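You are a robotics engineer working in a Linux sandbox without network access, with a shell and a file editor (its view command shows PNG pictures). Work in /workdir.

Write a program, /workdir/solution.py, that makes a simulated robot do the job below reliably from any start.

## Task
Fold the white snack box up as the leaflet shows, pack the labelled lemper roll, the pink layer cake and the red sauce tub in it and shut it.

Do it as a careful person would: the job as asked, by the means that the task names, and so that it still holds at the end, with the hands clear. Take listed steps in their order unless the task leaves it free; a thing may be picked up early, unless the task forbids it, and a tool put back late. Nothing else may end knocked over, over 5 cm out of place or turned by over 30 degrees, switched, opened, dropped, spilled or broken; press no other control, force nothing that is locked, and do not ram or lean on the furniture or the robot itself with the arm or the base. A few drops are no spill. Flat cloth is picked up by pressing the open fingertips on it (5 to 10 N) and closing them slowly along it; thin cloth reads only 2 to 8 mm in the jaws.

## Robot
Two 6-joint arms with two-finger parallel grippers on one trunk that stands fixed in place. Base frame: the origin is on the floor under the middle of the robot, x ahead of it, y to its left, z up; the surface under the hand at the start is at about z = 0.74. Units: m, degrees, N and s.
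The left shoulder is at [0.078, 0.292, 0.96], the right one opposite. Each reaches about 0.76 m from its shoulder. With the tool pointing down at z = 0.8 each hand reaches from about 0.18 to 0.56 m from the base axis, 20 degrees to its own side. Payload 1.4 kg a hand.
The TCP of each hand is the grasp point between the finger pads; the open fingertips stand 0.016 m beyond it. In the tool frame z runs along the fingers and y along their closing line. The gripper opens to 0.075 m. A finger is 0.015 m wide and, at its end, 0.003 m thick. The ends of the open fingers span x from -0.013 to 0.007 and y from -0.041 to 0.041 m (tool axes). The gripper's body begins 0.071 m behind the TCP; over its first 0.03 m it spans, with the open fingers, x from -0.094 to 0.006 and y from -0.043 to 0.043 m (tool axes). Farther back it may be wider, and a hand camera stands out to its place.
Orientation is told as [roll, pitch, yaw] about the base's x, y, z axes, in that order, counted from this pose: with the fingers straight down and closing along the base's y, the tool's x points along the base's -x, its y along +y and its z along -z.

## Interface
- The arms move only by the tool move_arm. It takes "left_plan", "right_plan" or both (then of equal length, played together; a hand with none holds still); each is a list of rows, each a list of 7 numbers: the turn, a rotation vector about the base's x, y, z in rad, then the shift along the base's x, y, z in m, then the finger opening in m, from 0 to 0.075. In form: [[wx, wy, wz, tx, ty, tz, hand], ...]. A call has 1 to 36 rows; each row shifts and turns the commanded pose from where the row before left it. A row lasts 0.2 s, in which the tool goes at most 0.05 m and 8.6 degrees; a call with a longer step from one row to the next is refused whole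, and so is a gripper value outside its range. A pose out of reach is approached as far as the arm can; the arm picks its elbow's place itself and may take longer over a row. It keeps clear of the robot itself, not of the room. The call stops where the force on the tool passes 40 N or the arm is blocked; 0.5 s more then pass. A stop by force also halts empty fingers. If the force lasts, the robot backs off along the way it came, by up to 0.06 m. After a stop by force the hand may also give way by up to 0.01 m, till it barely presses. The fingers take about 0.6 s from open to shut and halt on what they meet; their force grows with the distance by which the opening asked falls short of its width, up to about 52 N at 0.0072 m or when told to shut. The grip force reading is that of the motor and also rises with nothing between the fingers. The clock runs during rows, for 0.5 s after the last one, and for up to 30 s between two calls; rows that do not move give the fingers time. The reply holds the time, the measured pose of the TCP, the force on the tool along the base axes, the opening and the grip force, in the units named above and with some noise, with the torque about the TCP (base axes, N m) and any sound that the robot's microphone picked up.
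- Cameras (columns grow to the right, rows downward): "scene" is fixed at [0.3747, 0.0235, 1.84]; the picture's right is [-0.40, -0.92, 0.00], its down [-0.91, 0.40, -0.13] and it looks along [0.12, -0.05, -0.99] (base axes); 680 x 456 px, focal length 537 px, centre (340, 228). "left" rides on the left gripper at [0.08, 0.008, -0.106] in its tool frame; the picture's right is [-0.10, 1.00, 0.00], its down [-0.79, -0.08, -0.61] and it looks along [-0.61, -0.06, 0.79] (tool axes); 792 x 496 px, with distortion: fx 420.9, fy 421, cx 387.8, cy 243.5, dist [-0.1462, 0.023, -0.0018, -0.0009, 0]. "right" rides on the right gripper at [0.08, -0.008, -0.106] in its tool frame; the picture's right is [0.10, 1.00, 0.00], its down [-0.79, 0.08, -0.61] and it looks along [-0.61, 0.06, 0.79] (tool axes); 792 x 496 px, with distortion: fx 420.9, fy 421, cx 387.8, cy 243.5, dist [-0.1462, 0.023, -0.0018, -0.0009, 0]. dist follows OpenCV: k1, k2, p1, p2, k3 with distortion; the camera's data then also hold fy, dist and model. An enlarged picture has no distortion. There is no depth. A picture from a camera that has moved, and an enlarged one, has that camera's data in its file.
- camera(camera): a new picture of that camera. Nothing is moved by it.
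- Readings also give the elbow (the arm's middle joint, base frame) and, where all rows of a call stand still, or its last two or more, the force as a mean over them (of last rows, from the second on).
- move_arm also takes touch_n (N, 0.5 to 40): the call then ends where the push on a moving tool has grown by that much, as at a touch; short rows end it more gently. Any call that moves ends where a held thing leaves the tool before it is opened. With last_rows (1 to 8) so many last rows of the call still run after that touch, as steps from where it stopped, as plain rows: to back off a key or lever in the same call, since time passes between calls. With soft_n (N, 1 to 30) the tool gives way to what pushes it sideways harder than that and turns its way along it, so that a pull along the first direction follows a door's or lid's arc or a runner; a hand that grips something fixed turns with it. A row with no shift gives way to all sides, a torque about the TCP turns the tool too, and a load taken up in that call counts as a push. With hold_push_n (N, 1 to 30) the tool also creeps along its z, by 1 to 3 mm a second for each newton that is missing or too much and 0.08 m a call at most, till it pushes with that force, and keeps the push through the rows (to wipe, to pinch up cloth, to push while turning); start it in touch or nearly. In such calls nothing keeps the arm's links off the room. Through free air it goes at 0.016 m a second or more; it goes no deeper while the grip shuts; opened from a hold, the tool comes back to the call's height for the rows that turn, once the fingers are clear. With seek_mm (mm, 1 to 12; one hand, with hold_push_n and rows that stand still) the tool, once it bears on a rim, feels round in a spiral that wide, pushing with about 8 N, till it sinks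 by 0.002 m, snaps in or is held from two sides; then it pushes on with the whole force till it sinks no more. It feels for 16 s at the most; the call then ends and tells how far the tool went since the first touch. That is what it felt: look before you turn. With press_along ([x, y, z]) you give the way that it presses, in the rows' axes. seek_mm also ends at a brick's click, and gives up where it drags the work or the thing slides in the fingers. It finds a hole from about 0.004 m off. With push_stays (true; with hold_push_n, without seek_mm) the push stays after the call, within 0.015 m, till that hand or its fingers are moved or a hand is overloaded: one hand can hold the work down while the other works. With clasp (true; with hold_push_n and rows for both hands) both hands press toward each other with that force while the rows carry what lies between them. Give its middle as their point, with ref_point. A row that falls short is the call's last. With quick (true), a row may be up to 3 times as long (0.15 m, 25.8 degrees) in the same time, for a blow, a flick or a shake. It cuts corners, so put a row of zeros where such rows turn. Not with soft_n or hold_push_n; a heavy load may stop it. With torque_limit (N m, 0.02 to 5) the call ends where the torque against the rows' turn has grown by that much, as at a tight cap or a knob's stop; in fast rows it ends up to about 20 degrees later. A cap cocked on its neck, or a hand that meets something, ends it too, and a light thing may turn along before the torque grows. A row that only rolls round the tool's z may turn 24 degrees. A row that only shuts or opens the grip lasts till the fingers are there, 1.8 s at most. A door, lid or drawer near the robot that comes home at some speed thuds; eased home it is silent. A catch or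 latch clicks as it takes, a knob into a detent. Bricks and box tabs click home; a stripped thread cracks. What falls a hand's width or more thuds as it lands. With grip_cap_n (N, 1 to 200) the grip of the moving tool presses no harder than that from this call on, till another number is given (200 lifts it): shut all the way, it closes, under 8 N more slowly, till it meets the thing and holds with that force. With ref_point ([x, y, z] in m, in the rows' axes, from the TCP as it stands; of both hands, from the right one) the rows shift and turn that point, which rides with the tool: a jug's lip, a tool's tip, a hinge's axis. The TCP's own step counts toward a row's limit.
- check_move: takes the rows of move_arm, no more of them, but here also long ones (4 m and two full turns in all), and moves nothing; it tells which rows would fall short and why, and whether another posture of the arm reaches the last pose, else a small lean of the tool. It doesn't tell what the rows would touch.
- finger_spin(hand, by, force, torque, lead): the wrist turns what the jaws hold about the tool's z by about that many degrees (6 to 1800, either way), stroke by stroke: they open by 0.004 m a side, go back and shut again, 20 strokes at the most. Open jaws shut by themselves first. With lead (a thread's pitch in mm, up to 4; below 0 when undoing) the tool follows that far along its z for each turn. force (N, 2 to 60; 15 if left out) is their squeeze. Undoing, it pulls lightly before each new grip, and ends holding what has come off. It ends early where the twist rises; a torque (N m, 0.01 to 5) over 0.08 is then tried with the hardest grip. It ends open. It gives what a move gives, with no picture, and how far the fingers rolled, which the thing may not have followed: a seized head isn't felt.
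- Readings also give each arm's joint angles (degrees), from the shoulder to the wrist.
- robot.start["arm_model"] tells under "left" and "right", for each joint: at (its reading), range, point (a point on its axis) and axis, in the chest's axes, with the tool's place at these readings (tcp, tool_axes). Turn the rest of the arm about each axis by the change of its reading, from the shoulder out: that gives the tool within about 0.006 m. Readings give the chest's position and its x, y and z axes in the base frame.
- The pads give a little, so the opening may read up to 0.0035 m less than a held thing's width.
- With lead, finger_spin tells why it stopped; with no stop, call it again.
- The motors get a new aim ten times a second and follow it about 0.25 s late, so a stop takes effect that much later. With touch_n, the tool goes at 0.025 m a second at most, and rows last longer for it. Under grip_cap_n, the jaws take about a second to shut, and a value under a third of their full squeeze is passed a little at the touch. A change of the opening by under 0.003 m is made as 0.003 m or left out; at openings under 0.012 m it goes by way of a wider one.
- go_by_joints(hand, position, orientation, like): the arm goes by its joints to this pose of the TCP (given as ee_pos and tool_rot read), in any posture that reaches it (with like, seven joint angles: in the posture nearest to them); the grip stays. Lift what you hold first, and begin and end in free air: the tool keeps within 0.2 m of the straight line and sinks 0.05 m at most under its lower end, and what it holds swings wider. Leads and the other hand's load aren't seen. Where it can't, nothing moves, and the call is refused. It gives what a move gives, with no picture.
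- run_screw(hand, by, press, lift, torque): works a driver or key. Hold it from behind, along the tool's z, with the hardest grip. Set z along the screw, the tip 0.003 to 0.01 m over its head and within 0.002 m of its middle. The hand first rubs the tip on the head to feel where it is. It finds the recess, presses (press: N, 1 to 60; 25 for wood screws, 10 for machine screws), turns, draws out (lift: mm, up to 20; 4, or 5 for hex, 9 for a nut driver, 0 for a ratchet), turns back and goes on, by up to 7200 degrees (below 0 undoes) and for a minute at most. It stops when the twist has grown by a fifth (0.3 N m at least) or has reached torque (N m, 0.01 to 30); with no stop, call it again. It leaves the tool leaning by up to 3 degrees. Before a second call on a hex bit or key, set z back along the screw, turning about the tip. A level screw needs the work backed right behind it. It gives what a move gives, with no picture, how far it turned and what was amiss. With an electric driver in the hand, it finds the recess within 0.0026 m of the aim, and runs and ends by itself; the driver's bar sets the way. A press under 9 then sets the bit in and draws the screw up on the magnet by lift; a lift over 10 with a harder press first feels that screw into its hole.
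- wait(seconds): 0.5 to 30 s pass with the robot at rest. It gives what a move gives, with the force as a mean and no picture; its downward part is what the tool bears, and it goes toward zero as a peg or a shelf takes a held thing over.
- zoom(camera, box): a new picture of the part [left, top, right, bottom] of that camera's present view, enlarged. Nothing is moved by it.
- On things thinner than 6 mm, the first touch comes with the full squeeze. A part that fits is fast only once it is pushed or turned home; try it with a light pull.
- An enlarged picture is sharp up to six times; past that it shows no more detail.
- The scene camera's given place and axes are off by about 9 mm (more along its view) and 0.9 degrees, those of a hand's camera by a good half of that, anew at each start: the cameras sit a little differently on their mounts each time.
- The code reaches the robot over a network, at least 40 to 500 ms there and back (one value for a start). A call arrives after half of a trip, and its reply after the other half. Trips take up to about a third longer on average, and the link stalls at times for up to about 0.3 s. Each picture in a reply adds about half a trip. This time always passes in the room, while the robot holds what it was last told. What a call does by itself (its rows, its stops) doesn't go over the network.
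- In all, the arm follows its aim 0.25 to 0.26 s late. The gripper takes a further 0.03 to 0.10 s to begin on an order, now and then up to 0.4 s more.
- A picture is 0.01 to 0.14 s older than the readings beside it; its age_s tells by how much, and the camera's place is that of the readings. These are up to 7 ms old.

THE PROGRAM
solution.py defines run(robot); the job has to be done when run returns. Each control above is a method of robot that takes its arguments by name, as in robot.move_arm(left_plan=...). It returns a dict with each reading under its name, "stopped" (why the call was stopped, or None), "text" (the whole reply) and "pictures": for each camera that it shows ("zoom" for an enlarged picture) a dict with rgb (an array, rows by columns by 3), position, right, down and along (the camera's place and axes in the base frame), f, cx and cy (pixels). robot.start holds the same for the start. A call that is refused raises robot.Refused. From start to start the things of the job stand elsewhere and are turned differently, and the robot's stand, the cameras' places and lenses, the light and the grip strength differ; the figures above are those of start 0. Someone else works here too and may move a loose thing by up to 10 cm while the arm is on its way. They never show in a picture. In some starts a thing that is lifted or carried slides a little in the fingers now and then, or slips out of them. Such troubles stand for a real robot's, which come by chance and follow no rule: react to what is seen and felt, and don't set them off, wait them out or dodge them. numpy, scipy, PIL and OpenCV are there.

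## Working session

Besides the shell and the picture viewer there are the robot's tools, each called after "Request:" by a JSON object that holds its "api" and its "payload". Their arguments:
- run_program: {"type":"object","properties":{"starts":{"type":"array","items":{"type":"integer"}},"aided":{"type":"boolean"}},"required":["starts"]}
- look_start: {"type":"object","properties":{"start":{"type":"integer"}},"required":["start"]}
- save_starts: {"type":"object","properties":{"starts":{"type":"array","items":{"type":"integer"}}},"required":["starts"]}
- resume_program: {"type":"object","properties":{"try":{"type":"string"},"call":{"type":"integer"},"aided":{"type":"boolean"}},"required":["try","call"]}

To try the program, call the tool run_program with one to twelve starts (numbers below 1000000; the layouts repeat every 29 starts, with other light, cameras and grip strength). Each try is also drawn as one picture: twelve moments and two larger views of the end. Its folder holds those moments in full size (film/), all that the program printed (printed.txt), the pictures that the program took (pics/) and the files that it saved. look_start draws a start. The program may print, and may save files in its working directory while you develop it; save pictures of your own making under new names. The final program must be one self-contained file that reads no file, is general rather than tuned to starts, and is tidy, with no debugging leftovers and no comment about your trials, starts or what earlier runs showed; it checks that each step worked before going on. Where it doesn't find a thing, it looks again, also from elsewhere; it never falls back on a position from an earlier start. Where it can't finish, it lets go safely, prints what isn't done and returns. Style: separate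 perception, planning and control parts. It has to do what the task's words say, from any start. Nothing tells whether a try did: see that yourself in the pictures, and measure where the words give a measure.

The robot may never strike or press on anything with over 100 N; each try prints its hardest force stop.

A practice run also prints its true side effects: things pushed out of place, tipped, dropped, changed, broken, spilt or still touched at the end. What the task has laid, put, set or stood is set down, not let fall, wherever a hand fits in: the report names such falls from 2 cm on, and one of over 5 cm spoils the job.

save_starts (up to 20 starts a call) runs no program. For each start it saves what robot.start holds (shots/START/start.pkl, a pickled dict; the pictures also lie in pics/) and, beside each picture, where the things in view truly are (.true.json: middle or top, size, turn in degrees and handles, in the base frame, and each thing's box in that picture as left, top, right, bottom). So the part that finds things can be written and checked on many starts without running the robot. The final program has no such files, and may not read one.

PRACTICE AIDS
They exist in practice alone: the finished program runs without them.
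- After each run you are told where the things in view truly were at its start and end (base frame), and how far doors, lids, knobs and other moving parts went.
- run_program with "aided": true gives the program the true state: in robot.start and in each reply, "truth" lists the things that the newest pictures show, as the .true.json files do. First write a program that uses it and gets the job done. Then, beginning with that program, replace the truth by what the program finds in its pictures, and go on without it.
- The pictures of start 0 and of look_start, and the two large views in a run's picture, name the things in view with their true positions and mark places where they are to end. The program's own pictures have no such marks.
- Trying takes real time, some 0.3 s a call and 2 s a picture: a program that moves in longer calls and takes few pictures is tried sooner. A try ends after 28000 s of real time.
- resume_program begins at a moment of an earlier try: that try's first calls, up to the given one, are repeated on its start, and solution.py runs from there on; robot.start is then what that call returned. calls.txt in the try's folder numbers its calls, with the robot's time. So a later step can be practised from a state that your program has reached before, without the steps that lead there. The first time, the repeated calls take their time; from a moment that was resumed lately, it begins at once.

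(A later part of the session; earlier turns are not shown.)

```bash
cd /workdir && sed -n 330,640p src/g_job.py; cat dev/R.py; cat /tmp/stub.py; cat tools/build.py
```

```text
        self.make_room()
        if not self.carton.near(self.bench.flat, 0.014, 4):
            self.bring_blank()
            self.make_room()
        self.calibrate(5)
        self.look_at_box()

    # Folding

    def tip_base(self, hand, hold):
        """With the back wall held flat, the base is raised and let down again; gives the tilt that it keeps."""
        side, arms = self.bench.side, self.arms
        push = self.carton.axes[:, 1]
        self.estimate.flat = 'back'
        for squeeze in SQ:
            self.travel(hand, plan_raising(self.carton, side, squeeze)[0].relaxed().shifted(0.02 * Z - 0.007 * push))
            self.estimate.doubt_place(0.003, 1)
            self.eyes.refine(self.eyes.view(hand))
            aims, down = plan_raising(self.carton, side, squeeze), -2.4 * Z * (self.carton.bends['back'] < 2)
            arms.follow({hand: [aims[0].shifted(-0.006 * push).but(force=down), aims[0].but(force=5 * push + down)]}, pace=0.007)
            self.note('edge')
            arms.follow({hand: aims, OTHER[hand]: plan_counter(hold, aims)})
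            arms.wait(2)
            self.note('raised')
            off = [aims[-1].relaxed(), aims[-1].relaxed().shifted(-0.09 * push)]
            arms.follow({hand: off, OTHER[hand]: [hold]}, pace=0.02)
            arms.follow({hand: [front_grip(self.carton.bent({'back': 22}), side, -92, 0.05, 23).withdrawn(0.06)]}, pace=0.03)
            tilt = self.eyes.measure_bend(self.eyes.view(hand), 'back', 0, 45)
            self.note('tilt %s' % tilt)
            if tilt is not None and tilt > 18.5:
                return tilt
        self.estimate.flat = 'base'
        raise Setback('the base did not come up')

    def raise_walls(self):
        """Folds the back wall and the front wall, and turns the box with its front toward the robot."""
        bench, side, arms = self.bench, self.bench.side, self.arms
        self.look_at_box()
        if not self.carton.near(bench.flat, 0.025, 7):
            self.lay_out()
        hand, holder, hold = HAND_AT[-side], HAND_AT[side], back_wall_hold(self.carton, side)
        self.travel(holder, hold.withdrawn(0.03))
        self.confirm_box()
        arms.follow({holder: [hold.relaxed(), hold]})
        tilt = self.tip_base(hand, hold)
        around = front_grip(self.carton, side, -92, 0.05, max(45 - tilt, 0))
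        grip = front_grip(self.carton.bent({'back': 45}), side)
        arms.follow({hand: [around.withdrawn(0.04), around, grip.but(opening=0.012)]})
        self.shut_on_card(hand, [grip])
        self.estimate.expect_bend('back', 45, 3)
        self.let_up(holder)
        self.retire(holder)
        self.note('pinched')
        arms.follow({hand: plan_overfolding(self.carton, bench)}, pace=0.02)
        arms.wait(15)
        self.note('overfolded')
        self.check_card(hand)
        arms.follow({hand: plan_front_wall(bench)}, pace=0.02)
        arms.wait(10)
        self.note('front bent')
        eased = bench.turned.bent({'front': 76})
        arms.follow({hand: plan_turning(bench) + [front_grip(eased, side)]}, pace=0.02)
        self.note('turned')
        self.check_card(hand)
        self.let_go(hand, 0.03, 0.11, 0)
        self.estimate.flat = 'base'
        self.estimate.expect_place(eased.centre, eased.yaw, 0.012, 4)
        self.estimate.expect_bend('front', 68, 5)
        self.estimate.expect_bend('back', 67, 5)
        self.estimate.doubt_bends(['lid'], 2)
        self.retire(hand)
        self.look_at_box()

    def take_box(self, side):
        """A hand takes the box, which no hand holds, and brings it to its place."""
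        self.look_at_box()
        self.take(HAND_AT[side], box_hold(self.carton, side).relaxed(), 0.03, 0.055, 0.015)
        self.arms.follow({HAND_AT[side]: plan_squaring(self.carton, side)}, pace=0.015)
        self.estimate.expect_place(WORK_PLACE.centre, WORK_PLACE.yaw, 0.006, 2)
        self.estimate.expect_bend('front', 89, 2)
        self.holding.add(HAND_AT[side])

    def fetch_box(self):
        """Brings the walled box back to its place from wherever it has got to."""
        side = -1 if self.carton.centre[1] > 0 else 1
        self.take_box(side)
        self.let_go(HAND_AT[side])
        self.retire(HAND_AT[side])
        self.look_at_box()

    def hold_box(self, side):
        """The hand of one side comes to hold the box, and the other hand is free."""
        hand = HAND_AT[side]
        if not self.holding:
            self.look_at_box()
            if self.carton.bends['inner', side] > 45 and not self.carton.near(WORK_PLACE, 0.03, 9):
                self.fetch_box()
            self.take_box(side)
        elif hand not in self.holding:
            self.take(hand, box_hold(self.carton, side), 0.026, 0.055, 0.015)
            self.holding.add(hand)
        if OTHER[hand] in self.holding:
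            self.let_go(OTHER[hand])
        self.look_at_box()

    def release_box(self):
        for hand in sorted(self.holding):
            self.let_go(hand)
        self.retire(*HANDS)

    def work(self, hand, aims, **options):
        """One hand goes through its aims while the other holds the box against it."""
        holder = OTHER[hand]
        hold = self.arms.aim[holder]
        self.arms.follow({hand: aims + aims[-1:], holder: plan_bracing(hold, aims) + [hold]}, **options)
        self.check_card(holder)

    def fold_ear(self, ear, side):
        self.hold_box(-side)
        hand, carton = HAND_AT[side], self.carton
        if ear == 'front ear':
            aims = plan_front_ear(carton, side)
            self.travel(hand, aims[0].withdrawn(0.06))
        else:
            aims = plan_back_ear(carton, side)
            self.travel(hand, aims[0].shifted(0.05 * side * carton.axes[:, 0] + 0.01 * Z))
            self.estimate.expect_bend('back', 57, 5)
        self.work(hand, aims)
        self.estimate.expect_bend((ear, side), 93, 5)
        self.note(ear)
        self.check_bend(self.eyes.view(hand) if ear == 'front ear' else self.eyes.box_view(), (ear, side), 60, 125)

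    def right_back_wall(self, side):
        self.hold_box(-side)
        hand, aims = HAND_AT[side], plan_righting(self.carton, side)
        self.travel(hand, aims[0])
        self.arms.follow({hand: aims[1:]}, pace=0.015)
        self.estimate.expect_bend('back', 80, 3)
        self.eyes.measure_bend(self.eyes.box_view(), 'back', 60, 95)

    def roll_side_wall(self, side):
        """The holder tips the box about a line on its own side, so that a finger gets under the free edge."""
        self.hold_box(-side)
        hand, holder, arms, carton = HAND_AT[side], HAND_AT[-side], self.arms, self.carton
        pivot = 98 if carton.bends['inner', -side] > 45 else 150
        aims, hold, out = plan_side_wall(carton, side), arms.aim[holder], side * carton.axes[:, 0]
        under = aims[0].relaxed()
        self.travel(hand, under.shifted(0.035 * out + 0.01 * Z))
        arms.follow({holder: [hold.relaxed(), hold.relaxed().turned(carton.at(-pivot * side, 0), carton.axes[:, 1], -8 * side)]})
        self.note('tilted')
        arms.follow({hand: [under.shifted(0.03 * out), under]})
        arms.follow({hand: aims[:1], holder: [hold.relaxed(), hold]})
        self.work(hand, aims[1:])
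        self.note('laid over lag %.0f' % (arms.lag(hand)[2] * 1e3))
        beside = np.array([carton.at(side * x, y) for x in (150, 220) for y in (-45, 45)])
        if arms.lag(hand)[2] < -0.003 and self.eyes.shows_card(beside):
            raise Setback('the finger missed the edge of a side wall')
        arms.follow({hand: plan_tuck(carton, side)})
        self.note('tucked')
        heard = arms.clicks
        for force in (25, 35, 50):
            arms.follow({hand: [arms.aim[hand].relaxed().but(opening=0.0)] * 3}, grip_cap_n=force)
            if arms.opening(hand) < 0.0115:
                break
        self.note('shut %d' % force)
        if arms.opening(hand) < 0.005:
            raise Setback('a side wall is not between the fingers')
        arms.follow({hand: [side_hold(carton, side, 0.0, 0)]}, grip_cap_n=25)
        for _ in range(5):
            clicked = arms.clicks >= heard + 2
            self.press(hand, [side_hold(carton, side, 0.0, 16)] * 3)
            self.press(hand, [side_hold(carton, side, 0.013, press) for press in (16, 26, 26)])
            self.note('press')
            if clicked:
                break
        if arms.clicks == heard:
            raise Setback('the tabs of a side wall did not click home')
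        arms.follow({hand: [side_hold(carton, side, 0.013, 8), side_hold(carton, side, 0.0, 8)]}, grip_cap_n=20)
        for crease in ('outer', 'rim', 'inner', 'front ear', 'back ear'):
            self.estimate.expect_bend((crease, side), 90, 1)
        for wall in ('front', 'back'):
            self.estimate.expect_bend(wall, 88, 2)
        self.holding.add(hand)
        self.note('clicks %d' % (arms.clicks - heard))

    def fold_flap(self, side):
        self.hold_box(-side)
        hand, aims = HAND_AT[side], plan_flap(self.carton, side)
        self.take(hand, aims[0].relaxed(), 0.06, 0.04)
        self.work(hand, aims[:4])
        self.note('flap turned')
        self.work(hand, aims[4:] + aims[-1:] * 5, pace=0.008)
        self.note('flap pushed')
        self.work(hand, [aims[-2].relaxed(), aims[-2].relaxed().shifted(0.02 * Z).withdrawn(0.06)])
        self.estimate.expect_bend('flap', 62, 2)

    def fold_wing(self, side):
        """The wing has come round if the fingers then shut on two layers of card."""
        hand = HAND_AT[side]
        for peak in (6.7, 7.5, 8.3):
            self.hold_box(-side)
            push, squeeze, leave = plan_wing(self.carton, side, peak)
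            self.travel(hand, push[0].withdrawn(0.04))
            self.work(hand, push)
            self.note('wing pushed')
            self.work(hand, squeeze, grip_cap_n=20)
            self.note('wing squeezed')
            folded = self.arms.opening(hand) > 0.0048
            self.work(hand, leave)
            self.estimate.expect_bend(('wing', side), *((90, 2) if folded else (15, 12)))
            if folded:
                return
        raise Setback('a wing of the lid did not come round')

    def set_fork(self, side):
        """The fingers get astride the flap's crease, with the flap folded far enough to pass the front wall."""
        hand = HAND_AT[side]
        for lead in (0.7, 1.4, 0.0):
            self.travel(hand, plan_fork_entry(self.carton, side, 0)[0].withdrawn(0.02))
            self.estimate.doubt_bends(['lid', 'flap'], 3)
            self.eyes.refine(self.eyes.view(hand), least=0.4)
            self.note('looked')
            aims = plan_fork_entry(self.carton, side, lead)
            self.work(hand, aims)
            self.note('entered lag %s' % (self.arms.lag(hand) @ self.carton.axes * 1e3).round())
            if np.linalg.norm(self.arms.lag(hand)) < 0.06:
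                self.work(hand, [lid_fork(self.carton, side, self.carton.bends['lid'] + 4)])
                self.note('astride lag %s' % (self.arms.lag(hand) @ self.carton.axes * 1e3).round())
                if abs(self.arms.lag(hand)[2] + 0.004) < 0.016 and self.arms.opening(hand) < FORK + 0.004:
                    return
            self.work(hand, [self.arms.actual(hand).relaxed().but(opening=0.068), aims[0]])
        raise Setback('the flap did not go between the fingers')

    def shut_lid(self, side):
        self.hold_box(-side)
        self.set_fork(side)
        hand, arms, carton, angle = HAND_AT[side], self.arms, self.carton, 54
        self.let_go(OTHER[hand])
        self.retire(OTHER[hand])
        arms.follow({hand: [lid_fork(carton, side, t) for t in (6, 14, 26, 40, angle)]})
        self.note('lid %d lag %.0f' % (angle, arms.lag(hand)[2] * 1e3))
        if arms.lag(hand)[2] > 0.05:
            raise Setback('the lid does not go down')
        for _ in range(6):
            now = arms.actual(hand)
            spare = (now.point[2] - abs(now.axes[2, 1]) * FORK / 2 - TABLE) / MM - 77
            if spare < 3:
                break
            angle += np.clip(spare / 2, 2, 8)
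            arms.follow({hand: [lid_fork(carton, side, angle)]})
            self.note('lid %d' % angle)
        aims = plan_shutting(carton, side, 70)
        arms.follow({hand: aims})
        self.note('shutting lag %.0f' % (arms.lag(hand)[2] * 1e3))
        if arms.lag(hand)[2] > 0.01:
            raise Setback('the lid does not go home')
        arms.wait(7)
        arms.follow({hand: [aims[-1].relaxed(), aims[-1].relaxed().shifted(0.08 * Z)]})
        self.retire(hand)
        for crease in ('lid', 'flap'):
            self.estimate.expect_bend(crease, 90, 2)
        self.look_at_box(0.012, 3)
        self.travel(hand, side_lookout(self.carton, side))
        angle = self.eyes.measure_by_outline(self.eyes.view(hand), 'lid', 30, 92)
        self.note('measured lid %s' % angle)
        self.retire(hand)
        if angle < 82:
            self.estimate.expect_bend('lid', angle, 4)
            raise Setback('the lid has sprung open again')


def job_steps(job):
    """The steps in the leaflet's order. The ears are folded first on the side whose wall is rolled in last."""
    def first():
        return -job.bench.side

    return ([('find the box and the snacks', job.survey), ('lay the blank out', job.lay_out),
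             ('raise the front and back walls', job.raise_walls)]
            + [('fold a %s in' % ear, lambda ear=ear, sign=sign: job.fold_ear(ear, sign * first()))
               for sign in (1, -1) for ear in ('back ear', 'front ear')]
            + [('set the back wall upright', lambda: job.right_back_wall(-first())),
               ('roll the first side wall in', lambda: job.roll_side_wall(-first())),
               ('roll the second side wall in', lambda: job.roll_side_wall(first())), ('let the box go', job.release_box)]
            + [('pack the %s' % snack.name, lambda snack=snack: job.pack(snack.name)) for snack in SNACKS]
            + [('bend the tuck flap', lambda: job.fold_flap(1)), ('bend the right wing', lambda: job.fold_wing(1)),
               ('bend the left wing', lambda: job.fold_wing(-1)), ('shut the lid', lambda: job.shut_lid(-1))])


def run(robot):
    job = Job(robot)
    steps = job_steps(job)
    for index, (_, step) in enumerate(steps):
        try:
            job.persist(step)
        except Setback as setback:
            print('Stopped, for %s. Not done: %s.' % (setback, '; '.join(name for name, _ in steps[index:])))
            return
    print('The box is folded, packed and shut.')
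"""step runner with logging for the whole pipeline"""
import pickle,sys,time,os,traceback,contextlib,glob
from H import *
SN={'lemper roll':'labelled lemper roll','layer cake':'pink layer cake','sauce tub':'red sauce tub'}
class Run:
    def __init__(s,robot,mark=None):
        if mark:
            m=pickle.load(open('/workdir/runs/'+mark+'.pkl','rb')); s.spy=Spy(robot,m['n'],m['start'],m['true'],m['box']); s.spy.things=m['things']; s.J=m['J']
            s.J.arms.robot=s.J.eyes.robot=s.spy
        else:
            s.spy=Spy(robot); s.J=Job(s.spy)
        s.A,s.E,s.I=s.J.arms,s.J.estimate,s.J.eyes; s.last=dict(s.spy.true); s.k=0; s.said={}; s.hook()
    def hook(s):
        s.J.note=s.note
        def refine(view,*a,**k):
            f=Eyes.refine(s.I,view,*a,**k); s.k+=1
            g=f or s.E.fit_carton(view,s.E.robot_cover(view),s.E.x,a[0] if a else NEAR_SEARCH)
            print('[%d%s %s%s]'%(s.k,view.camera[0],g and '%.2f w%d'%(g.score,g.weight.sum()),'' if f else ' REJECTED'),end=''); Image.fromarray(draw_fit(view,g,s.E.robot_cover(view))).save('fit%02d.jpg'%s.k); return f
        s.I.refine=refine
    def mark(s,name):
        J=s.J; J.arms.robot=J.eyes.robot=None; del J.note,s.I.refine
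        pickle.dump(dict(n=s.spy.n,start=s.spy.start,true=s.spy.true,box=s.spy.box,things=s.spy.things,J=J),open('%s.pkl'%name,'wb'))
        J.arms.robot=J.eyes.robot=s.spy; s.hook(); print('MARK',name,'call',s.spy.n,'t=%.0f'%getattr(s.spy,'time',0))
    def note(s,text):
        C=s.E.carton()
        if text.startswith('setback'): print('!!',' < '.join('%s:%d'%(x.name,x.lineno) for x in traceback.extract_tb(sys.exc_info()[2])[:0:-1]))
        if text.startswith('measured'):
            k=eval(text[9:text.rindex(' ')]) if '(' in text else text.split()[1]; v=text.split()[-1]; text='measured %s %s true %s'%(tag(k),v[:4],s.spy.angles(k))
        if not text.startswith(('snacks','seen','gripped','set down','trouble')): Lab.note(s,text)
        else:
            print('#%d %s'%(s.spy.n,text),end='')
            for n,k in {**s.J.loose,**s.J.packed}.items():
                t=s.spy.things.get(SN[n]); key=(tuple(k.foot),t and tuple(t['centre'])); same=s.said.get(n)==key; s.said[n]=key
                if t and not same: print(' %s at %s err(%.0f,%.0f,%.0f) z%.0f tilt%s'%(n[-4:],(np.array(t['centre'][:2])*1e3).round().astype(int),*((k.foot-t['centre'])[:2]*1e3),0 if k.round else wrap(k.yaw-t['yaw'],180),(t['centre'][2]-TABLE-k.size[2]/2)*1e3,t.get('tilt')),end='')
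            print(' open',[round(s.A.opening(h)*1e3,1) for h in HANDS])
        if text=='looked':
            bad=['%s %.0f/%.0f'%(tag(k),C.bends[k],v) for k,v in s.spy.true.items() if abs(C.bends[k]-v)>5 and k in s.spy.seen]
            if bad: print('      est/true',', '.join(bad))
def main(robot,last=99,mark=None):
    """mark='075/13': go on after step 13 of run 075 at this start"""
    with open('log.txt','w',buffering=1) as f, contextlib.redirect_stdout(f):
        R=Run(robot,mark and mark.replace('/','_start%s/'%os.getcwd().split('start')[-1])); first=int(mark.split('/')[1])+1 if mark else 0; res='ok'
        for i,(name,step) in list(enumerate(job_steps(R.J)))[first:last+1]:
            print('==',i,name)
            try: R.J.persist(step); R.mark(i)
            except Exception as e:
                print('!!',' < '.join('%s:%d'%(x.name,x.lineno) for x in traceback.extract_tb(e.__traceback__)[:1:-1]),repr(e)); res='FAILED in %d %s at call %d: %r'%(i,name,R.spy.n,e); R.I.view('scene'); R.note('failed'); break
            if i==0: T=R.J.tabletop; print('side',R.J.bench.side); m=np.dstack([T.bare*90+(T.extent>0)*60,(T.extent>0)*100,T.covered*80]).astype(np.uint8); m[T.cells(T.fixtures)]=255; Image.fromarray(m[::-1,::-1]).save('map.png')
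        R.I.view('scene'); print('END',res,'|',R.spy.angles())
    print(res,'| setbacks',open('log.txt').read().count('setback:'),'|',R.spy.angles(*[k for k in ('lid','flap') if k in R.spy.true]))
import sys,os; sys.path.insert(0,'/workdir/dev')
from R import *
def run(robot): main(robot)
import glob,sys
text=''.join(open(f).read() for f in sorted(glob.glob('/workdir/src/*.py')))
open('/workdir/solution.py' if sys.argv[1:]==['final'] else '/workdir/dev/core.py','w').write(text)
```

```bash
cd /workdir && cat dev/G.py | head -120; cat solution.py | head -60; cat tools/plans.py; cat /tmp/slots.py; ls runs | tail -30
```

```text
"""grip experiments"""
from R import *
def experiment(robot,trial,names=('layer cake','lemper roll'),n=100,mark=None,long=False):
    def pick(s,snack,grip):
        hand,arms=grip.hand,s.arms
        if long: grip=next(g for g in (Grip(hand,h,l) for l in (0,15,30) for h in (90,270)) if feasible(hand,g.approach(snack),s.obstacles(but=snack.name)))
        s.travel(hand, grip.approach(snack)[0])
        for step in (1,2):
            seen, score = s.eyes.spot(s.eyes.view(hand), snack, in_place=True)
            twist = 0 if snack.round else wrap(seen.yaw - snack.yaw, 180)
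            snack = snack.at(seen.foot, snack.yaw + twist)
            arms.follow({hand: [grip.approach(snack)[step]]})
        def go(ds,lift=0,**k):
            aims=[grip.aim(snack,d*MM) for d in ds]
            if lift: aims=[a.shifted(lift*Z*np.sin(np.pi*(i+1)/len(aims))) for i,a in enumerate(aims)]
            try: arms.follow({hand:aims},**k)
            except Setback as e: pass
            return arms.opening(hand)*1e3,arms.reading[hand+'_grip_force']
        out=[]; go.s,go.grip,go.snack=s,grip,snack
        for k in range(n):
            out.append(trial(go,k,'cake' in snack.name,grip.width(snack)*1e3))
            if out[-1][-1][0]<10: break
        print('>',snack.name)
        for j in range(len(out[0])):
            print('> o',''.join('0123456789abcdefghijklmnop'[int(np.clip(round(t[j][0])-20,0,25))] if j==0 or abs(t[j][0]-t[j-1][0])>1.2 else '.' for t in out))
            if j in (0,len(out[0])-1): print('> g',''.join('0123456789X'[int(np.clip(round(t[j][1]),0,10))] for t in out))
        go([30]*3); raise Setback('x')
    Job.pick=pick
    def persist(s,step,*a):
        try: step(*a)
        except Setback: s.clear_hands(False)
    Job.persist=persist
    def lay_out(s):
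        for n in names: s.persist(s.park,n)
    Job.lay_out=lay_out
    main(robot,1,mark)
import sys,os; sys.path.insert(0,'/workdir/dev')
from G import *
d,cap,cap2={66:(-4.5,2.0,2.0),95:(-6.5,2.5,2.5),124:(-6.5,2.0,1.5),153:(-4.5,3.5,3.5)}[int(os.getcwd().split('start')[-1])]
def trial(go,k,cake,w):
    s,grip,snack=go.s,go.grip,go.snack; A,h=s.arms,grip.hand; off=w-32
    go([15]*3); c=go([d]*8,grip_cap_n=cap); a=grip.aim(snack,d*MM); lost=0
    try: A.follow({h:[a.shifted(0.025*Z)]},holding=True,grip_cap_n=cap2)
    except Setback: lost=1
    e=A.opening(h)*1e3,A.reading[h+'_grip_force']
    if lost or k%25==0:
        t=[x for x in s.eyes.robot.camera(camera=h)['truth'] if snack.name in x['name']]
        if t: print('z',k,lost,'%.0f'%((t[0]['centre'][2]-TABLE-snack.size[2]/2)*1e3),'%.0f'%((t[0]['centre']-snack.foot)@a.axes[:,0]*1e3),t[0].get('tilt'))
    try: A.follow({h:[a]})
    except Setback: pass
    return (c[0]-off,c[1]),(e[0]-off,e[1])
def run(robot): experiment(robot,trial,n=130,long=True)
import sys; sys.path.insert(0,'/workdir/dev')
from L import *
from lay import LAY
ims=[]
def formed(C): 
    return C.bent({**{c:90 for c in CREASES if c not in('lid','flap',('wing',1),('wing',-1))},'front':88,'back':89})
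import os
SEED=int(os.environ.get('SEED',0)); rng=np.random.default_rng(SEED)
def jog(p,T=None):
    while SEED:
        a=rng.uniform(0,6.28); q=np.array(p[:2])+rng.uniform(.04,.1)*vec(np.cos(a),np.sin(a))
        if T.inset(vec(*q,TABLE))>0.04: return q
    return np.array(p[:2])
for n in map(int,sys.argv[1:]) if sys.argv[1:] else range(29):
    rng=np.random.default_rng([SEED,n]); r=pickle.load(open(f'/workdir/shots/{n}/start.pkl','rb')); E=Estimate(); t0=time.time()
    v=view_of(r['pictures']['scene'],'scene',r); hid=E.robot_cover(v); C0,sc=find_carton(v,hid,Carton((0.45,0),LAY[n]['box'][1]),[0]); C=Carton(*LAY[n]['box']); v.place=v.place+C.centre-C0.centre
    p=v.project(carton_points(C))[0]; p=p[v.inside(p)].round().astype(int); p=p[~hid[p[:,1],p[:,0]]]; white=np.median(v.rgb[p[:,1],p[:,0]],0)+4
    t=tint_masks(v,white); T=Tabletop(); T.add(v,t,hid)
    pts=cv2.findNonZero(cv2.morphologyEx(T.bare.astype(np.uint8),cv2.MORPH_OPEN,round_kernel(4))); x,y,w,h=cv2.boundingRect(pts); R=np.zeros_like(T.bare); R[y:y+h,x:x+w]=1; T.bare=T.bare|(R&~T.covered); T.conclude(C)
    if SEED%2: C=Carton(jog(C.centre,T),C.yaw)
    S=[s.at((*(LAY[n][k][0] if SEED%2 else jog(LAY[n][k][0],T)),TABLE),LAY[n][k][1]) for k,s in zip(('roll','cake','tub'),SNACKS)]
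    if sys.argv[1:]: print("fix",T.fixtures.min(0),T.fixtures.max(0),len(T.fixtures),T.fixtures[T.fixtures[:,0]<.6][::20])
    side=1 if cosd(C.yaw)<0 else -1; B=Bench(side,T.overrun(Bench(side,0).flat)); sw=swept_points(C,B,T); out='side %d back %.0f'%(side,450-B.flat.centre[0]*1e3)
    m=np.dstack([T.bare*90+(T.extent>0)*60,(T.extent>0)*100,T.covered*80]).astype(np.uint8); m[T.cells(sw)]=(200,200,120); m[T.cells(T.fixtures)]=255
    for i in range(3):
        others=S[:i]+S[i+1:]; obs=np.vstack([carton_points(C),T.obstacles()]+[o.points() for o in others]); m[T.cells(S[i].points())]=(255,0,0)
        if crowding(S[i].foot,sw,[])>0.008 or not next(packing_grips(S[i],obs),None):
            P=plan_parking(S[i],others,sw,T,obs)
            if P: g=P[0]; S[i]=P[1][-1]; out+=' | %d:%s h%d l%d t%d z%.0f crowd%.0f'%(i,g.hand[0],g.heading,g.lean,g.tilt,(P[1][1].foot[2]-TABLE)*1e3,crowding(S[i].foot,sw,others)*1e3); m[T.cells(S[i].points())]=(0,255,0)
            else: out+=' | %d:NONE at %s %d grips %d'%(i,S[i].foot[:2],S[i].yaw,len(list(islice(any_grips(S[i],obs),12))))
    t1=time.time(); out+=' | slide'
    for k in range(8):
        if C.near(B.flat,0.014,4): break
        W=plan_slide_way(C,C.towards(B.flat,1/FOLLOWS),T); A=plan_slide(W,T)
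        if A is None:
            W=plan_slide_way(C,Carton(W[-1].centre,C.yaw),T); out+=' drag'
            try: A=plan_drag(W,T)
            except Setback: out+=' FAIL'; break
        c=max(map(len,A.values())); out+=' %d/%d'%(c,len(W)); C=C.towards(W[c-1],FOLLOWS)
    t2=time.time(); F=formed(WORK_PLACE); out+=' | pack'
    for i in range(3):
        obs=np.vstack([carton_points(F,('base',)),T.obstacles()]+[o.points() for o in S[i+1:]]); P=plan_packing(S[i],F,obs)
        if not P:
            Q=plan_parking(S[i],S[i+1:],carton_points(F),T,obs); out+=' aside'
            if Q: S[i]=Q[1][-1]; P=plan_packing(S[i],F,obs)
        out+=' NONE' if not P else ' %s%d'%(P[0].hand[0],P[0].lean)+('' if P[1][2].foot[1]!=S[i].foot[1] else 'D')
        if P: S[i]=P[1][-1]
        elif sys.argv[1:]:
            print('  snack',i,S[i].foot,S[i].yaw,[(g.hand[0],round(g.heading),g.lean) for g,_ in packing_grips(S[i],obs)][:8])
            for g,(x,y,hd) in islice(packing_grips(S[i],obs),1):
                yaw=F.yaw+hd-g.heading; k=S[i]; b=k.at(F.at(-165*SIDE[g.hand],-25),yaw)
                st=[k,lifted(k,0.048),lifted(b,0.048),lifted(b,0.08),k.at(F.at(x,y-20,80),yaw),k.at(F.at(x,y-8,40),yaw),k.at(F.at(x,y,3),yaw)]
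                for c,a in g.carry(st): print('    ',F.local(c.foot).round(),round(reach_margin(g.hand,[a])),round(xmin(g.hand,a)),round(1e3*room(g.hand,a.joints(g.hand),a.opening,obs)),round(1e3*gap([c.placed(c.body)],obs)),nearest(g.hand,a,F,('base',)))
            for sl in SLOTS[S[i].name][:1]:
                a=Grip('left',0,*sl[3:]).approach(S[i])[-1]; print('   tip height',(np.vstack(gripper_pieces(a.opening))@a.axes.T+a.point-a.axes@a.offset)[:,2].min()-TABLE)
    print(n,out,'%.0f/%.0f/%.0fs'%(t1-t0,t2-t1,time.time()-t2),flush=True); ims.append(m[::-1,::-1][30:230,30:400].copy())

import sys; sys.path.insert(0,'/workdir/dev')
from L import *
F=WORK_PLACE.bent({**{c:90 for c in CREASES if c not in('lid','flap',('wing',1),('wing',-1))},'front':88,'back':89})
obs=carton_points(F,('base',)); obs=obs[obs[:,2]>TABLE+0.008]
def score(snack,hand,x,y,hd,lean,spare):
    g=Grip(hand,90,lean); s=snack.at(F.at(x,y,3),F.yaw+hd-90); a=g.aim(s,spare); q=a.joints(hand)
    if q is None: return -99,-99
    return room(hand,q,a.opening,obs)*1e3,reach_margin(hand,[a])
for hand,xs in (('left',(-33,-20)),):
  for x in xs:
    for y in (-28,-22,-16,-10,10,18,24,30):
        r=sorted(((*score(SNACKS[0],hand,x,y,hd,l,0.006),hd,l) for hd in (-10,0,10,20,160,170,180,190) for l in range(-20,50,5)),key=lambda t:-min(t[0],t[1]*2))
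        print(hand,x,y,' '.join('room%.0f reach%.0f hd%d l%d |'%t for t in r[:3]))
for s,sl in ((0,SLOTS['lemper roll'][0]),(1,SLOTS['layer cake'][0])):
    g=Grip('left',0,*sl[3:]); k=SNACKS[s].at(F.at(*sl[:2],3),F.yaw+sl[2]); a=g.aim(k,0.006); print('now',room('left',a.joints('left'),a.opening,obs)*1e3)
096_start0
096_start1
096_start119
096_start140
096_start19
096_start2
096_start21
096_start22
096_start25
096_start69
096_start73
096_start75
097_start124
097_start153
097_start66
097_start95
098_start66
099_start66
100_start124
100_start153
100_start66
100_start95
101_start124
101_start153
101_start66
101_start95
102_start124
102_start153
102_start66
102_start95
```

```bash
cd /workdir && ls runs/096_start*/ | head -40; grep -h "entered lag\|lid 54 lag\|astride lag\|shutting lag" runs/096_*/log.txt | cut -c1-110; grep -l -i "broken" runs/*/*.txt | head -30
```

```text
runs/096_start0/:
0.pkl
1.pkl
10.pkl
11.pkl
12.pkl
13.pkl
14.pkl
15.pkl
16.pkl
17.pkl
2.pkl
3.pkl
4.pkl
5.pkl
6.pkl
7.pkl
8.pkl
9.pkl
calls.txt
film
film.png
fit01.jpg
fit02.jpg
fit03.jpg
fit04.jpg
fit05.jpg
fit06.jpg
fit07.jpg
fit08.jpg
fit09.jpg
fit10.jpg
fit11.jpg
fit12.jpg
fit13.jpg
fit14.jpg
fit15.jpg
fit16.jpg
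fit17.jpg
fit18.jpg
#284 entered lag [ -5.   4. -12.] l(-30,22,156)F(-0,2,-3)o54 r(94,-10,54)F(-0,1,-11)o9 box d(5,-6,-1) | lid=0.
#285 astride lag [-3. -3. -8.] l(-28,38,151)F(-0,-0,-3)o36 r(93,-10,54)F(-0,1,-11)o9 box d(5,-6,-1) | lid=5.3 
#288 lid 54 lag 2 l(-27,-17,114)F(0,-1,-3)o36 box d(5,-6,-0) | back=91.2 lid=49.3 flap=126.7 r+=87.6?
#292 shutting lag -0 l(-28,-22,67)F(1,0,-8)o64 box d(2,-15,3) | lid=91.1 flap=88.6
#333 entered lag [ -7.   4. -11.] l(-32,23,158)F(1,2,-3)o54 r(89,-14,50)F(1,0,-10)o9 box d(-19,-2,3) | lid=1.1
#334 astride lag [-7. -4. -9.] l(-32,37,151)F(1,0,-4)o37 r(89,-13,51)F(1,-0,-9)o9 box d(-19,-2,3) | lid=4.8 fl
#337 lid 54 lag 4 l(-30,-12,116)F(1,-1,-4)o37 box d(-18,-3,3) | back=91.2 lid=42.2 flap=132.3 r+=87.8?
#341 shutting lag -1 l(-31,-20,66)F(1,0,-8)o64 box d(-22,-11,4) | lid=91.1 flap=88.6
#310 entered lag [ -7.   0. -15.] l(-32,20,153)F(-0,2,-2)o52 r(93,-13,50)F(0,-1,-9)o9 box d(1,5,-0) | lid=0.3 
#311 astride lag [ -7.  -5. -10.] l(-32,37,150)F(0,-0,-3)o37 r(92,-13,50)F(0,-1,-9)o9 box d(1,4,-0) | lid=4.5 
#316 lid 54 lag 2 l(-29,-16,113)F(1,-1,-3)o37 box d(2,-1,-0) | back=91.2 lid=45.1 r+=88.4?
#320 shutting lag -0 l(-28,-18,67)F(1,-0,-8)o64 box d(1,-3,-0) | lid=91.1 flap=88.6
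#366 entered lag [ -7.   1. -14.] l(-32,19,154)F(-0,2,-3)o54 r(92,-11,52)F(0,-1,-9)o9 box d(-1,13,0) | flap=12
#367 astride lag [ -5.  -5. -10.] l(-30,36,150)F(-0,-0,-3)o37 r(90,-12,53)F(1,-0,-10)o9 box d(-1,13,0) | lid=4
#370 lid 54 lag 1 l(-29,-17,112)F(1,-1,-3)o37 box d(-1,11,0) | back=91.2 lid=48.3 flap=129.6 r+=88.5?
#374 shutting lag -1 l(-32,-22,66)F(1,-0,-9)o64 box d(-2,6,2) | lid=91.0 flap=88.6
#324 entered lag [ -6.   4. -14.] l(-31,23,155)F(-0,1,-2)o53 r(89,-11,49)F(1,-2,-8)o9 box d(-9,12,1) | lid=0.5
#325 astride lag [ -3.  -4. -10.] l(-28,37,149)F(-0,-0,-3)o37 r(90,-11,49)F(1,-2,-8)o9 box d(-9,12,1) | lid=4.
#328 lid 54 lag 2 l(-28,-16,114)F(0,-1,-3)o37 box d(-8,9,1) | back=91.2 lid=45.4 flap=133.0 r+=87.7?
#332 shutting lag -0 l(-27,-20,67)F(0,-0,-8)o64 box d(-9,5,3) | lid=91.1 flap=88.6
#310 entered lag [ -5.   5. -11.] l(-30,23,157)F(-0,1,-3)o53 r(90,-7,53)F(0,0,-10)o9 box d(-11,-1,1) | lid=0.3
#311 astride lag [-4. -4. -8.] l(-29,36,152)F(0,0,-3)o37 r(91,-6,53)F(0,-1,-10)o9 box d(-11,-1,2) | lid=4.5 fl
#314 lid 54 lag 6 l(-27,-13,118)F(1,-1,-5)o37 box d(-11,-6,2) | back=91.2 lid=41.7 r+=88.3?
#318 shutting lag -0 l(-30,-19,67)F(1,-0,-8)o64 box d(-11,-7,2) | front=89.2 lid=91.1 flap=88.6
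```

```bash
cd /workdir && for d in runs/096_*; do echo "$d: $(tail -1 $d/log.txt | cut -c1-160)"; grep -h "setback" $d/log.txt | cut -c1-140; done; grep -h "lid 54 " runs/09[345]_*/log.txt | cut -c1-120 | head -30
```

```text
runs/096_start0: END ok | front=89.2 back=91.2? lid=91.0 flap=88.6 fe+=89.5 be+=89.6? o+=89.6 r+=87.6 i+=91.8 w+=93.3 fe-=89.5 be-=89.6? o-=89.6 r-=86.6 i-=92.8 w-=92.0
runs/096_start1: END FAILED in 14 bend the tuck flap at call 352: Setback('the right hand does not have the card') | front=89.4 back=89.8? lid=1.0? flap=65.1 fe+=89.5 be+=89.5? 
#295 setback: a panel has sprung back to 29 degrees l(-91,-13,54)F(-1,-3,-8)o9 r(89,-28,218)F(2,-3,1)o30 box d(6,-12,-1) | 
#301 setback: the right hand does not have the card l(-91,-11,54)F(-1,-3,-8)o9 r(47,45,224)F(-0,0,0)o0 box d(7,-11,-2) | 
#316 setback: the right hand does not have the card l(-91,-10,54)F(0,-0,-10)o9 r(45,46,225)F(0,-0,0)o0 box d(6,-11,-2) | 
#331 setback: the right hand does not have the card l(-90,-11,54)F(-0,-1,-10)o9 r(48,44,224)F(-0,-0,-0)o0 box d(6,-11,-1) | 
#348 setback: the right hand does not have the card l(-90,-11,54)F(0,-0,-10)o9 r(46,45,224)F(-0,-0,0)o0 box d(6,-11,-1) | 
runs/096_start119: END FAILED in 14 bend the tuck flap at call 374: Setback('the right hand does not have the card') | front=89.3? back=89.7? lid=1.0? flap=65.7 fe+=89.5 be+=89.5 
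#232 setback: the lemper roll is not where it was box d(-9,14,1) | 
#319 setback: a panel has sprung back to 30 degrees l(-91,-14,55)F(-1,-1,-9)o9 r(88,-30,216)F(2,-2,1)o30 box d(-10,14,1) | 
#325 setback: the right hand does not have the card l(-91,-13,55)F(-1,-1,-9)o9 r(46,45,227)F(-1,0,-1)o0 box d(-10,14,1) | 
#340 setback: the right hand does not have the card l(-92,-12,53)F(-0,0,-10)o9 r(46,45,227)F(-1,0,-1)o0 box d(-10,14,1) | 
#355 setback: the right hand does not have the card l(-91,-13,53)F(-0,0,-10)o9 r(45,43,223)F(1,-1,0)o0 box d(-10,13,1) | 
#370 setback: the right hand does not have the card l(-91,-12,53)F(-0,1,-11)o9 r(46,45,224)F(-0,-0,-0)o0 box d(-10,14,1) | 
runs/096_start140: END ok | front=89.2 back=91.2? lid=91.0? flap=88.6 fe+=89.5 be+=89.5? o+=89.6 r+=87.7 i+=91.6 w+=91.4 fe-=89.5? be-=89.6? o-=89.6 r-=87.8 i-=91.6 w-=90.2
#51 setback: stopped in row 7 (right hand): the held thing left the tool; the commanded pose is now the measured one r(-155,255,49)F(0,-0,0)
runs/096_start19: END ok | front=89.2 back=91.2? lid=91.0? flap=88.6? fe+=89.5 be+=89.5? o+=89.6 r+=88.4 i+=91.0 w+=90.4 fe-=89.5 be-=89.6? o-=89.6 r-=88.9 i-=90.4 w-=90.4
runs/096_start2: END FAILED in 14 bend the tuck flap at call 328: Setback('the right hand does not have the card') | front=89.4 back=89.5? lid=1.0? flap=65.7 fe+=89.5 be+=89.5? 
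#273 setback: a panel has sprung back to 35 degrees l(-91,-12,53)F(-1,-2,-8)o9 r(91,-28,214)F(2,-3,1)o30 box d(0,10,-1) | 
#279 setback: the right hand does not have the card l(-91,-12,53)F(-1,-2,-9)o9 r(47,49,225)F(-1,0,-0)o0 box d(1,11,-0) | 
#294 setback: the right hand does not have the card l(-90,-13,54)F(-0,2,-11)o9 r(47,44,224)F(-0,-0,-0)o0 box d(1,11,-0) | 
#309 setback: the right hand does not have the card l(-91,-13,54)F(-0,2,-11)o9 r(45,44,226)F(-0,0,-0)o0 box d(1,10,-0) | 
#324 setback: the right hand does not have the card l(-91,-14,53)F(-0,1,-11)o9 r(46,43,228)F(-1,1,-1)o0 box d(1,11,-0) | 
runs/096_start21: END ok | front=89.2 back=91.2? lid=91.0? flap=88.6 fe+=89.5? be+=89.5? o+=89.6 r+=88.5 i+=90.9 w+=93.2 fe-=89.5 be-=89.6? o-=89.6 r-=88.4 i-=90.9 w-=92.1
#35 setback: the lemper roll is not in the fingers r(-130,-150,190)F(0,0,-0)o75 box d(11,2,-0) | 
#42 setback: the lemper roll is not where it was r(-130,-150,191)F(0,0,-0)o75 box d(11,2,-0) | 
runs/096_start22: END FAILED in 14 bend the tuck flap at call 324: Setback('the right hand does not have the card') | front=89.4 back=89.8? lid=0.8? flap=63.0 fe+=89.5? be+=89.5?
#269 setback: a panel has sprung back to 26 degrees l(-89,-14,53)F(-1,-2,-8)o9 r(88,-26,218)F(2,-4,1)o30 box d(15,-7,-3) | 
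#275 setback: the right hand does not have the card l(-88,-13,53)F(-1,-1,-9)o9 r(45,47,224)F(0,-1,1)o0 box d(15,-6,-3) | 
#290 setback: the right hand does not have the card l(-89,-9,48)F(-1,-5,-5)o9 r(44,47,223)F(1,-1,1)o0 box d(15,-6,-3) | 
#305 setback: the right hand does not have the card l(-88,-10,52)F(-1,-3,-7)o9 r(44,45,223)F(1,-1,1)o0 box d(14,-6,-3) | 
#320 setback: the right hand does not have the card l(-87,-11,51)F(-0,-1,-8)o9 r(44,46,222)F(1,-1,1)o0 box d(15,-5,-3) | 
runs/096_start25: END FAILED in 14 bend the tuck flap at call 340: Setback('the right hand does not have the card') | front=89.7 back=90.0? flap=62.4 fe+=89.5? be+=89.5? o+=89.6 
#285 setback: a panel has sprung back to 23 degrees l(-91,-14,53)F(-1,-3,-8)o9 r(90,-29,216)F(1,-1,0)o30 box d(3,-0,-0) | 
#291 setback: the right hand does not have the card l(-90,-11,53)F(-1,-2,-8)o9 r(47,46,226)F(-0,0,-0)o0 box d(4,1,-1) | 
#306 setback: the right hand does not have the card l(-90,-14,52)F(-0,0,-10)o9 r(46,44,224)F(0,-0,0)o0 box d(3,0,-0) | 
#321 setback: the right hand does not have the card l(-90,-13,54)F(-0,1,-11)o9 r(46,43,226)F(-1,0,-1)o0 box d(4,0,-0) | 
#336 setback: the right hand does not have the card l(-91,-13,55)F(-0,2,-11)o9 r(46,45,226)F(-0,0,-0)o0 box d(3,0,-0) | 
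runs/096_start69: END ok | front=89.2 back=91.1? lid=91.1? flap=88.6 fe+=89.5? be+=89.5? o+=89.6 r+=87.7 i+=91.7 w+=91.9 fe-=89.5 be-=89.6? o-=89.6 r-=88.4 i-=91.0 w-=91.0
#269 setback: the sauce tub is not where it was box d(-9,12,1) | 
runs/096_start73: END ok | front=89.2 back=91.2? lid=91.0 flap=88.6 fe+=89.5 be+=89.5? o+=89.6 r+=88.3 i+=91.0 w+=93.8 fe-=89.5 be-=89.6? o-=89.6 r-=88.6 i-=90.8 w-=94.1
runs/096_start75: END FAILED in 14 bend the tuck flap at call 364: Setback('the right hand does not have the card') | front=89.3 back=89.5? flap=63.5 fe+=89.5? be+=89.5 o+=89.6 r
#309 setback: a panel has sprung back to 16 degrees l(-90,-12,51)F(-1,-2,-8)o9 r(90,-28,218)F(-2,2,-1)o30 box d(6,6,-1) | 
#315 setback: the right hand does not have the card l(-90,-13,51)F(-1,-2,-9)o9 r(46,47,227)F(-1,1,-1)o0 box d(6,7,-1) | 
#330 setback: the right hand does not have the card l(-89,-13,50)F(-1,-3,-7)o9 r(47,46,228)F(-1,1,-1)o0 box d(6,7,-1) | 
#345 setback: the right hand does not have the card l(-89,-13,50)F(-1,-2,-8)o9 r(46,45,227)F(-1,1,-1)o0 box d(6,7,-1) | 
#360 setback: the right hand does not have the card l(-88,-14,50)F(-0,-2,-9)o9 r(47,46,227)F(-1,1,-1)o0 box d(6,6,-1) | 
#315 lid 54 l(-29,-17,114)F(1,-1,-4)o37 box d(1,-1,-0) | back=91.2 lid=46.1 flap=130.1 r+=87.4?
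#331 lid 54 l(-28,-16,114)F(1,-1,-3)o37 box d(-1,-7,0) | back=91.2 lid=46.8 flap=129.3 r+=90.4? i-=91.2
#310 lid 54 l(-32,-19,114)F(2,0,-5)o36 box d(-3,3,1) | back=91.2 lid=47.0 flap=128.1 r+=88.2?
#281 lid 54 l(-25,-19,116)F(1,0,-5)o37 box d(17,13,-3) | back=91.2 lid=47.3 flap=129.1 r+=89.1?
#325 lid 54 l(-28,-19,112)F(1,-1,-3)o37 box d(-1,11,-0) | back=91.2 lid=49.6 flap=127.6 r+=87.8?
#346 lid 54 l(-26,-16,115)F(1,-1,-4)o36 box d(6,-11,-0) | back=91.2 lid=45.2 flap=134.4 r+=87.9?
#347 lid 54 l(-27,-20,110)F(-0,-1,-2)o36 box d(-8,13,0) | back=91.2 lid=51.6 flap=128.5 r+=86.9?
#312 lid 54 l(-28,-19,112)F(1,-1,-3)o37 box d(-8,-9,2) | back=91.2 lid=48.1 flap=128.3 r+=88.5?
#331 lid 54 l(-29,-14,118)F(2,-0,-5)o37 box d(-13,-8,3) | back=91.2 lid=43.1 flap=129.8 r+=87.9?
#333 lid 54 l(-22,-6,132)F(2,1,-8)o38 box d(23,-4,9) | lid=19.8 flap=43.3 o+=89.6? r+=87.2?
#315 lid 54 l(-25,-16,119)F(1,0,-5)o36 box d(-13,1,3) | back=91.2 lid=45.1 flap=126.9 r+=87.9?
#286 lid 54 l(-29,-17,113)F(1,-1,-4)o36 box d(-9,3,2) | back=91.2 lid=47.9 flap=129.8 r+=88.0?
#325 lid 54 l(-17,-8,133)F(2,1,-8)o37 box d(25,-16,11) | lid=20.1 flap=41.4 r+=89.3?
#354 lid 54 l(-16,-7,134)F(2,1,-8)o37 box d(42,-14,6) | back=91.2 lid=19.4 flap=42.3 o+=89.6? r+=88.7?
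#320 lid 54 l(-27,-11,118)F(0,-1,-4)o37 box d(1,1,1) | back=91.2 lid=39.5 r+=88.1?
#318 lid 54 l(-30,-18,113)F(1,-0,-4)o37 box d(-0,-1,1) | back=91.2 lid=47.7 flap=127.5 r+=89.9?
```

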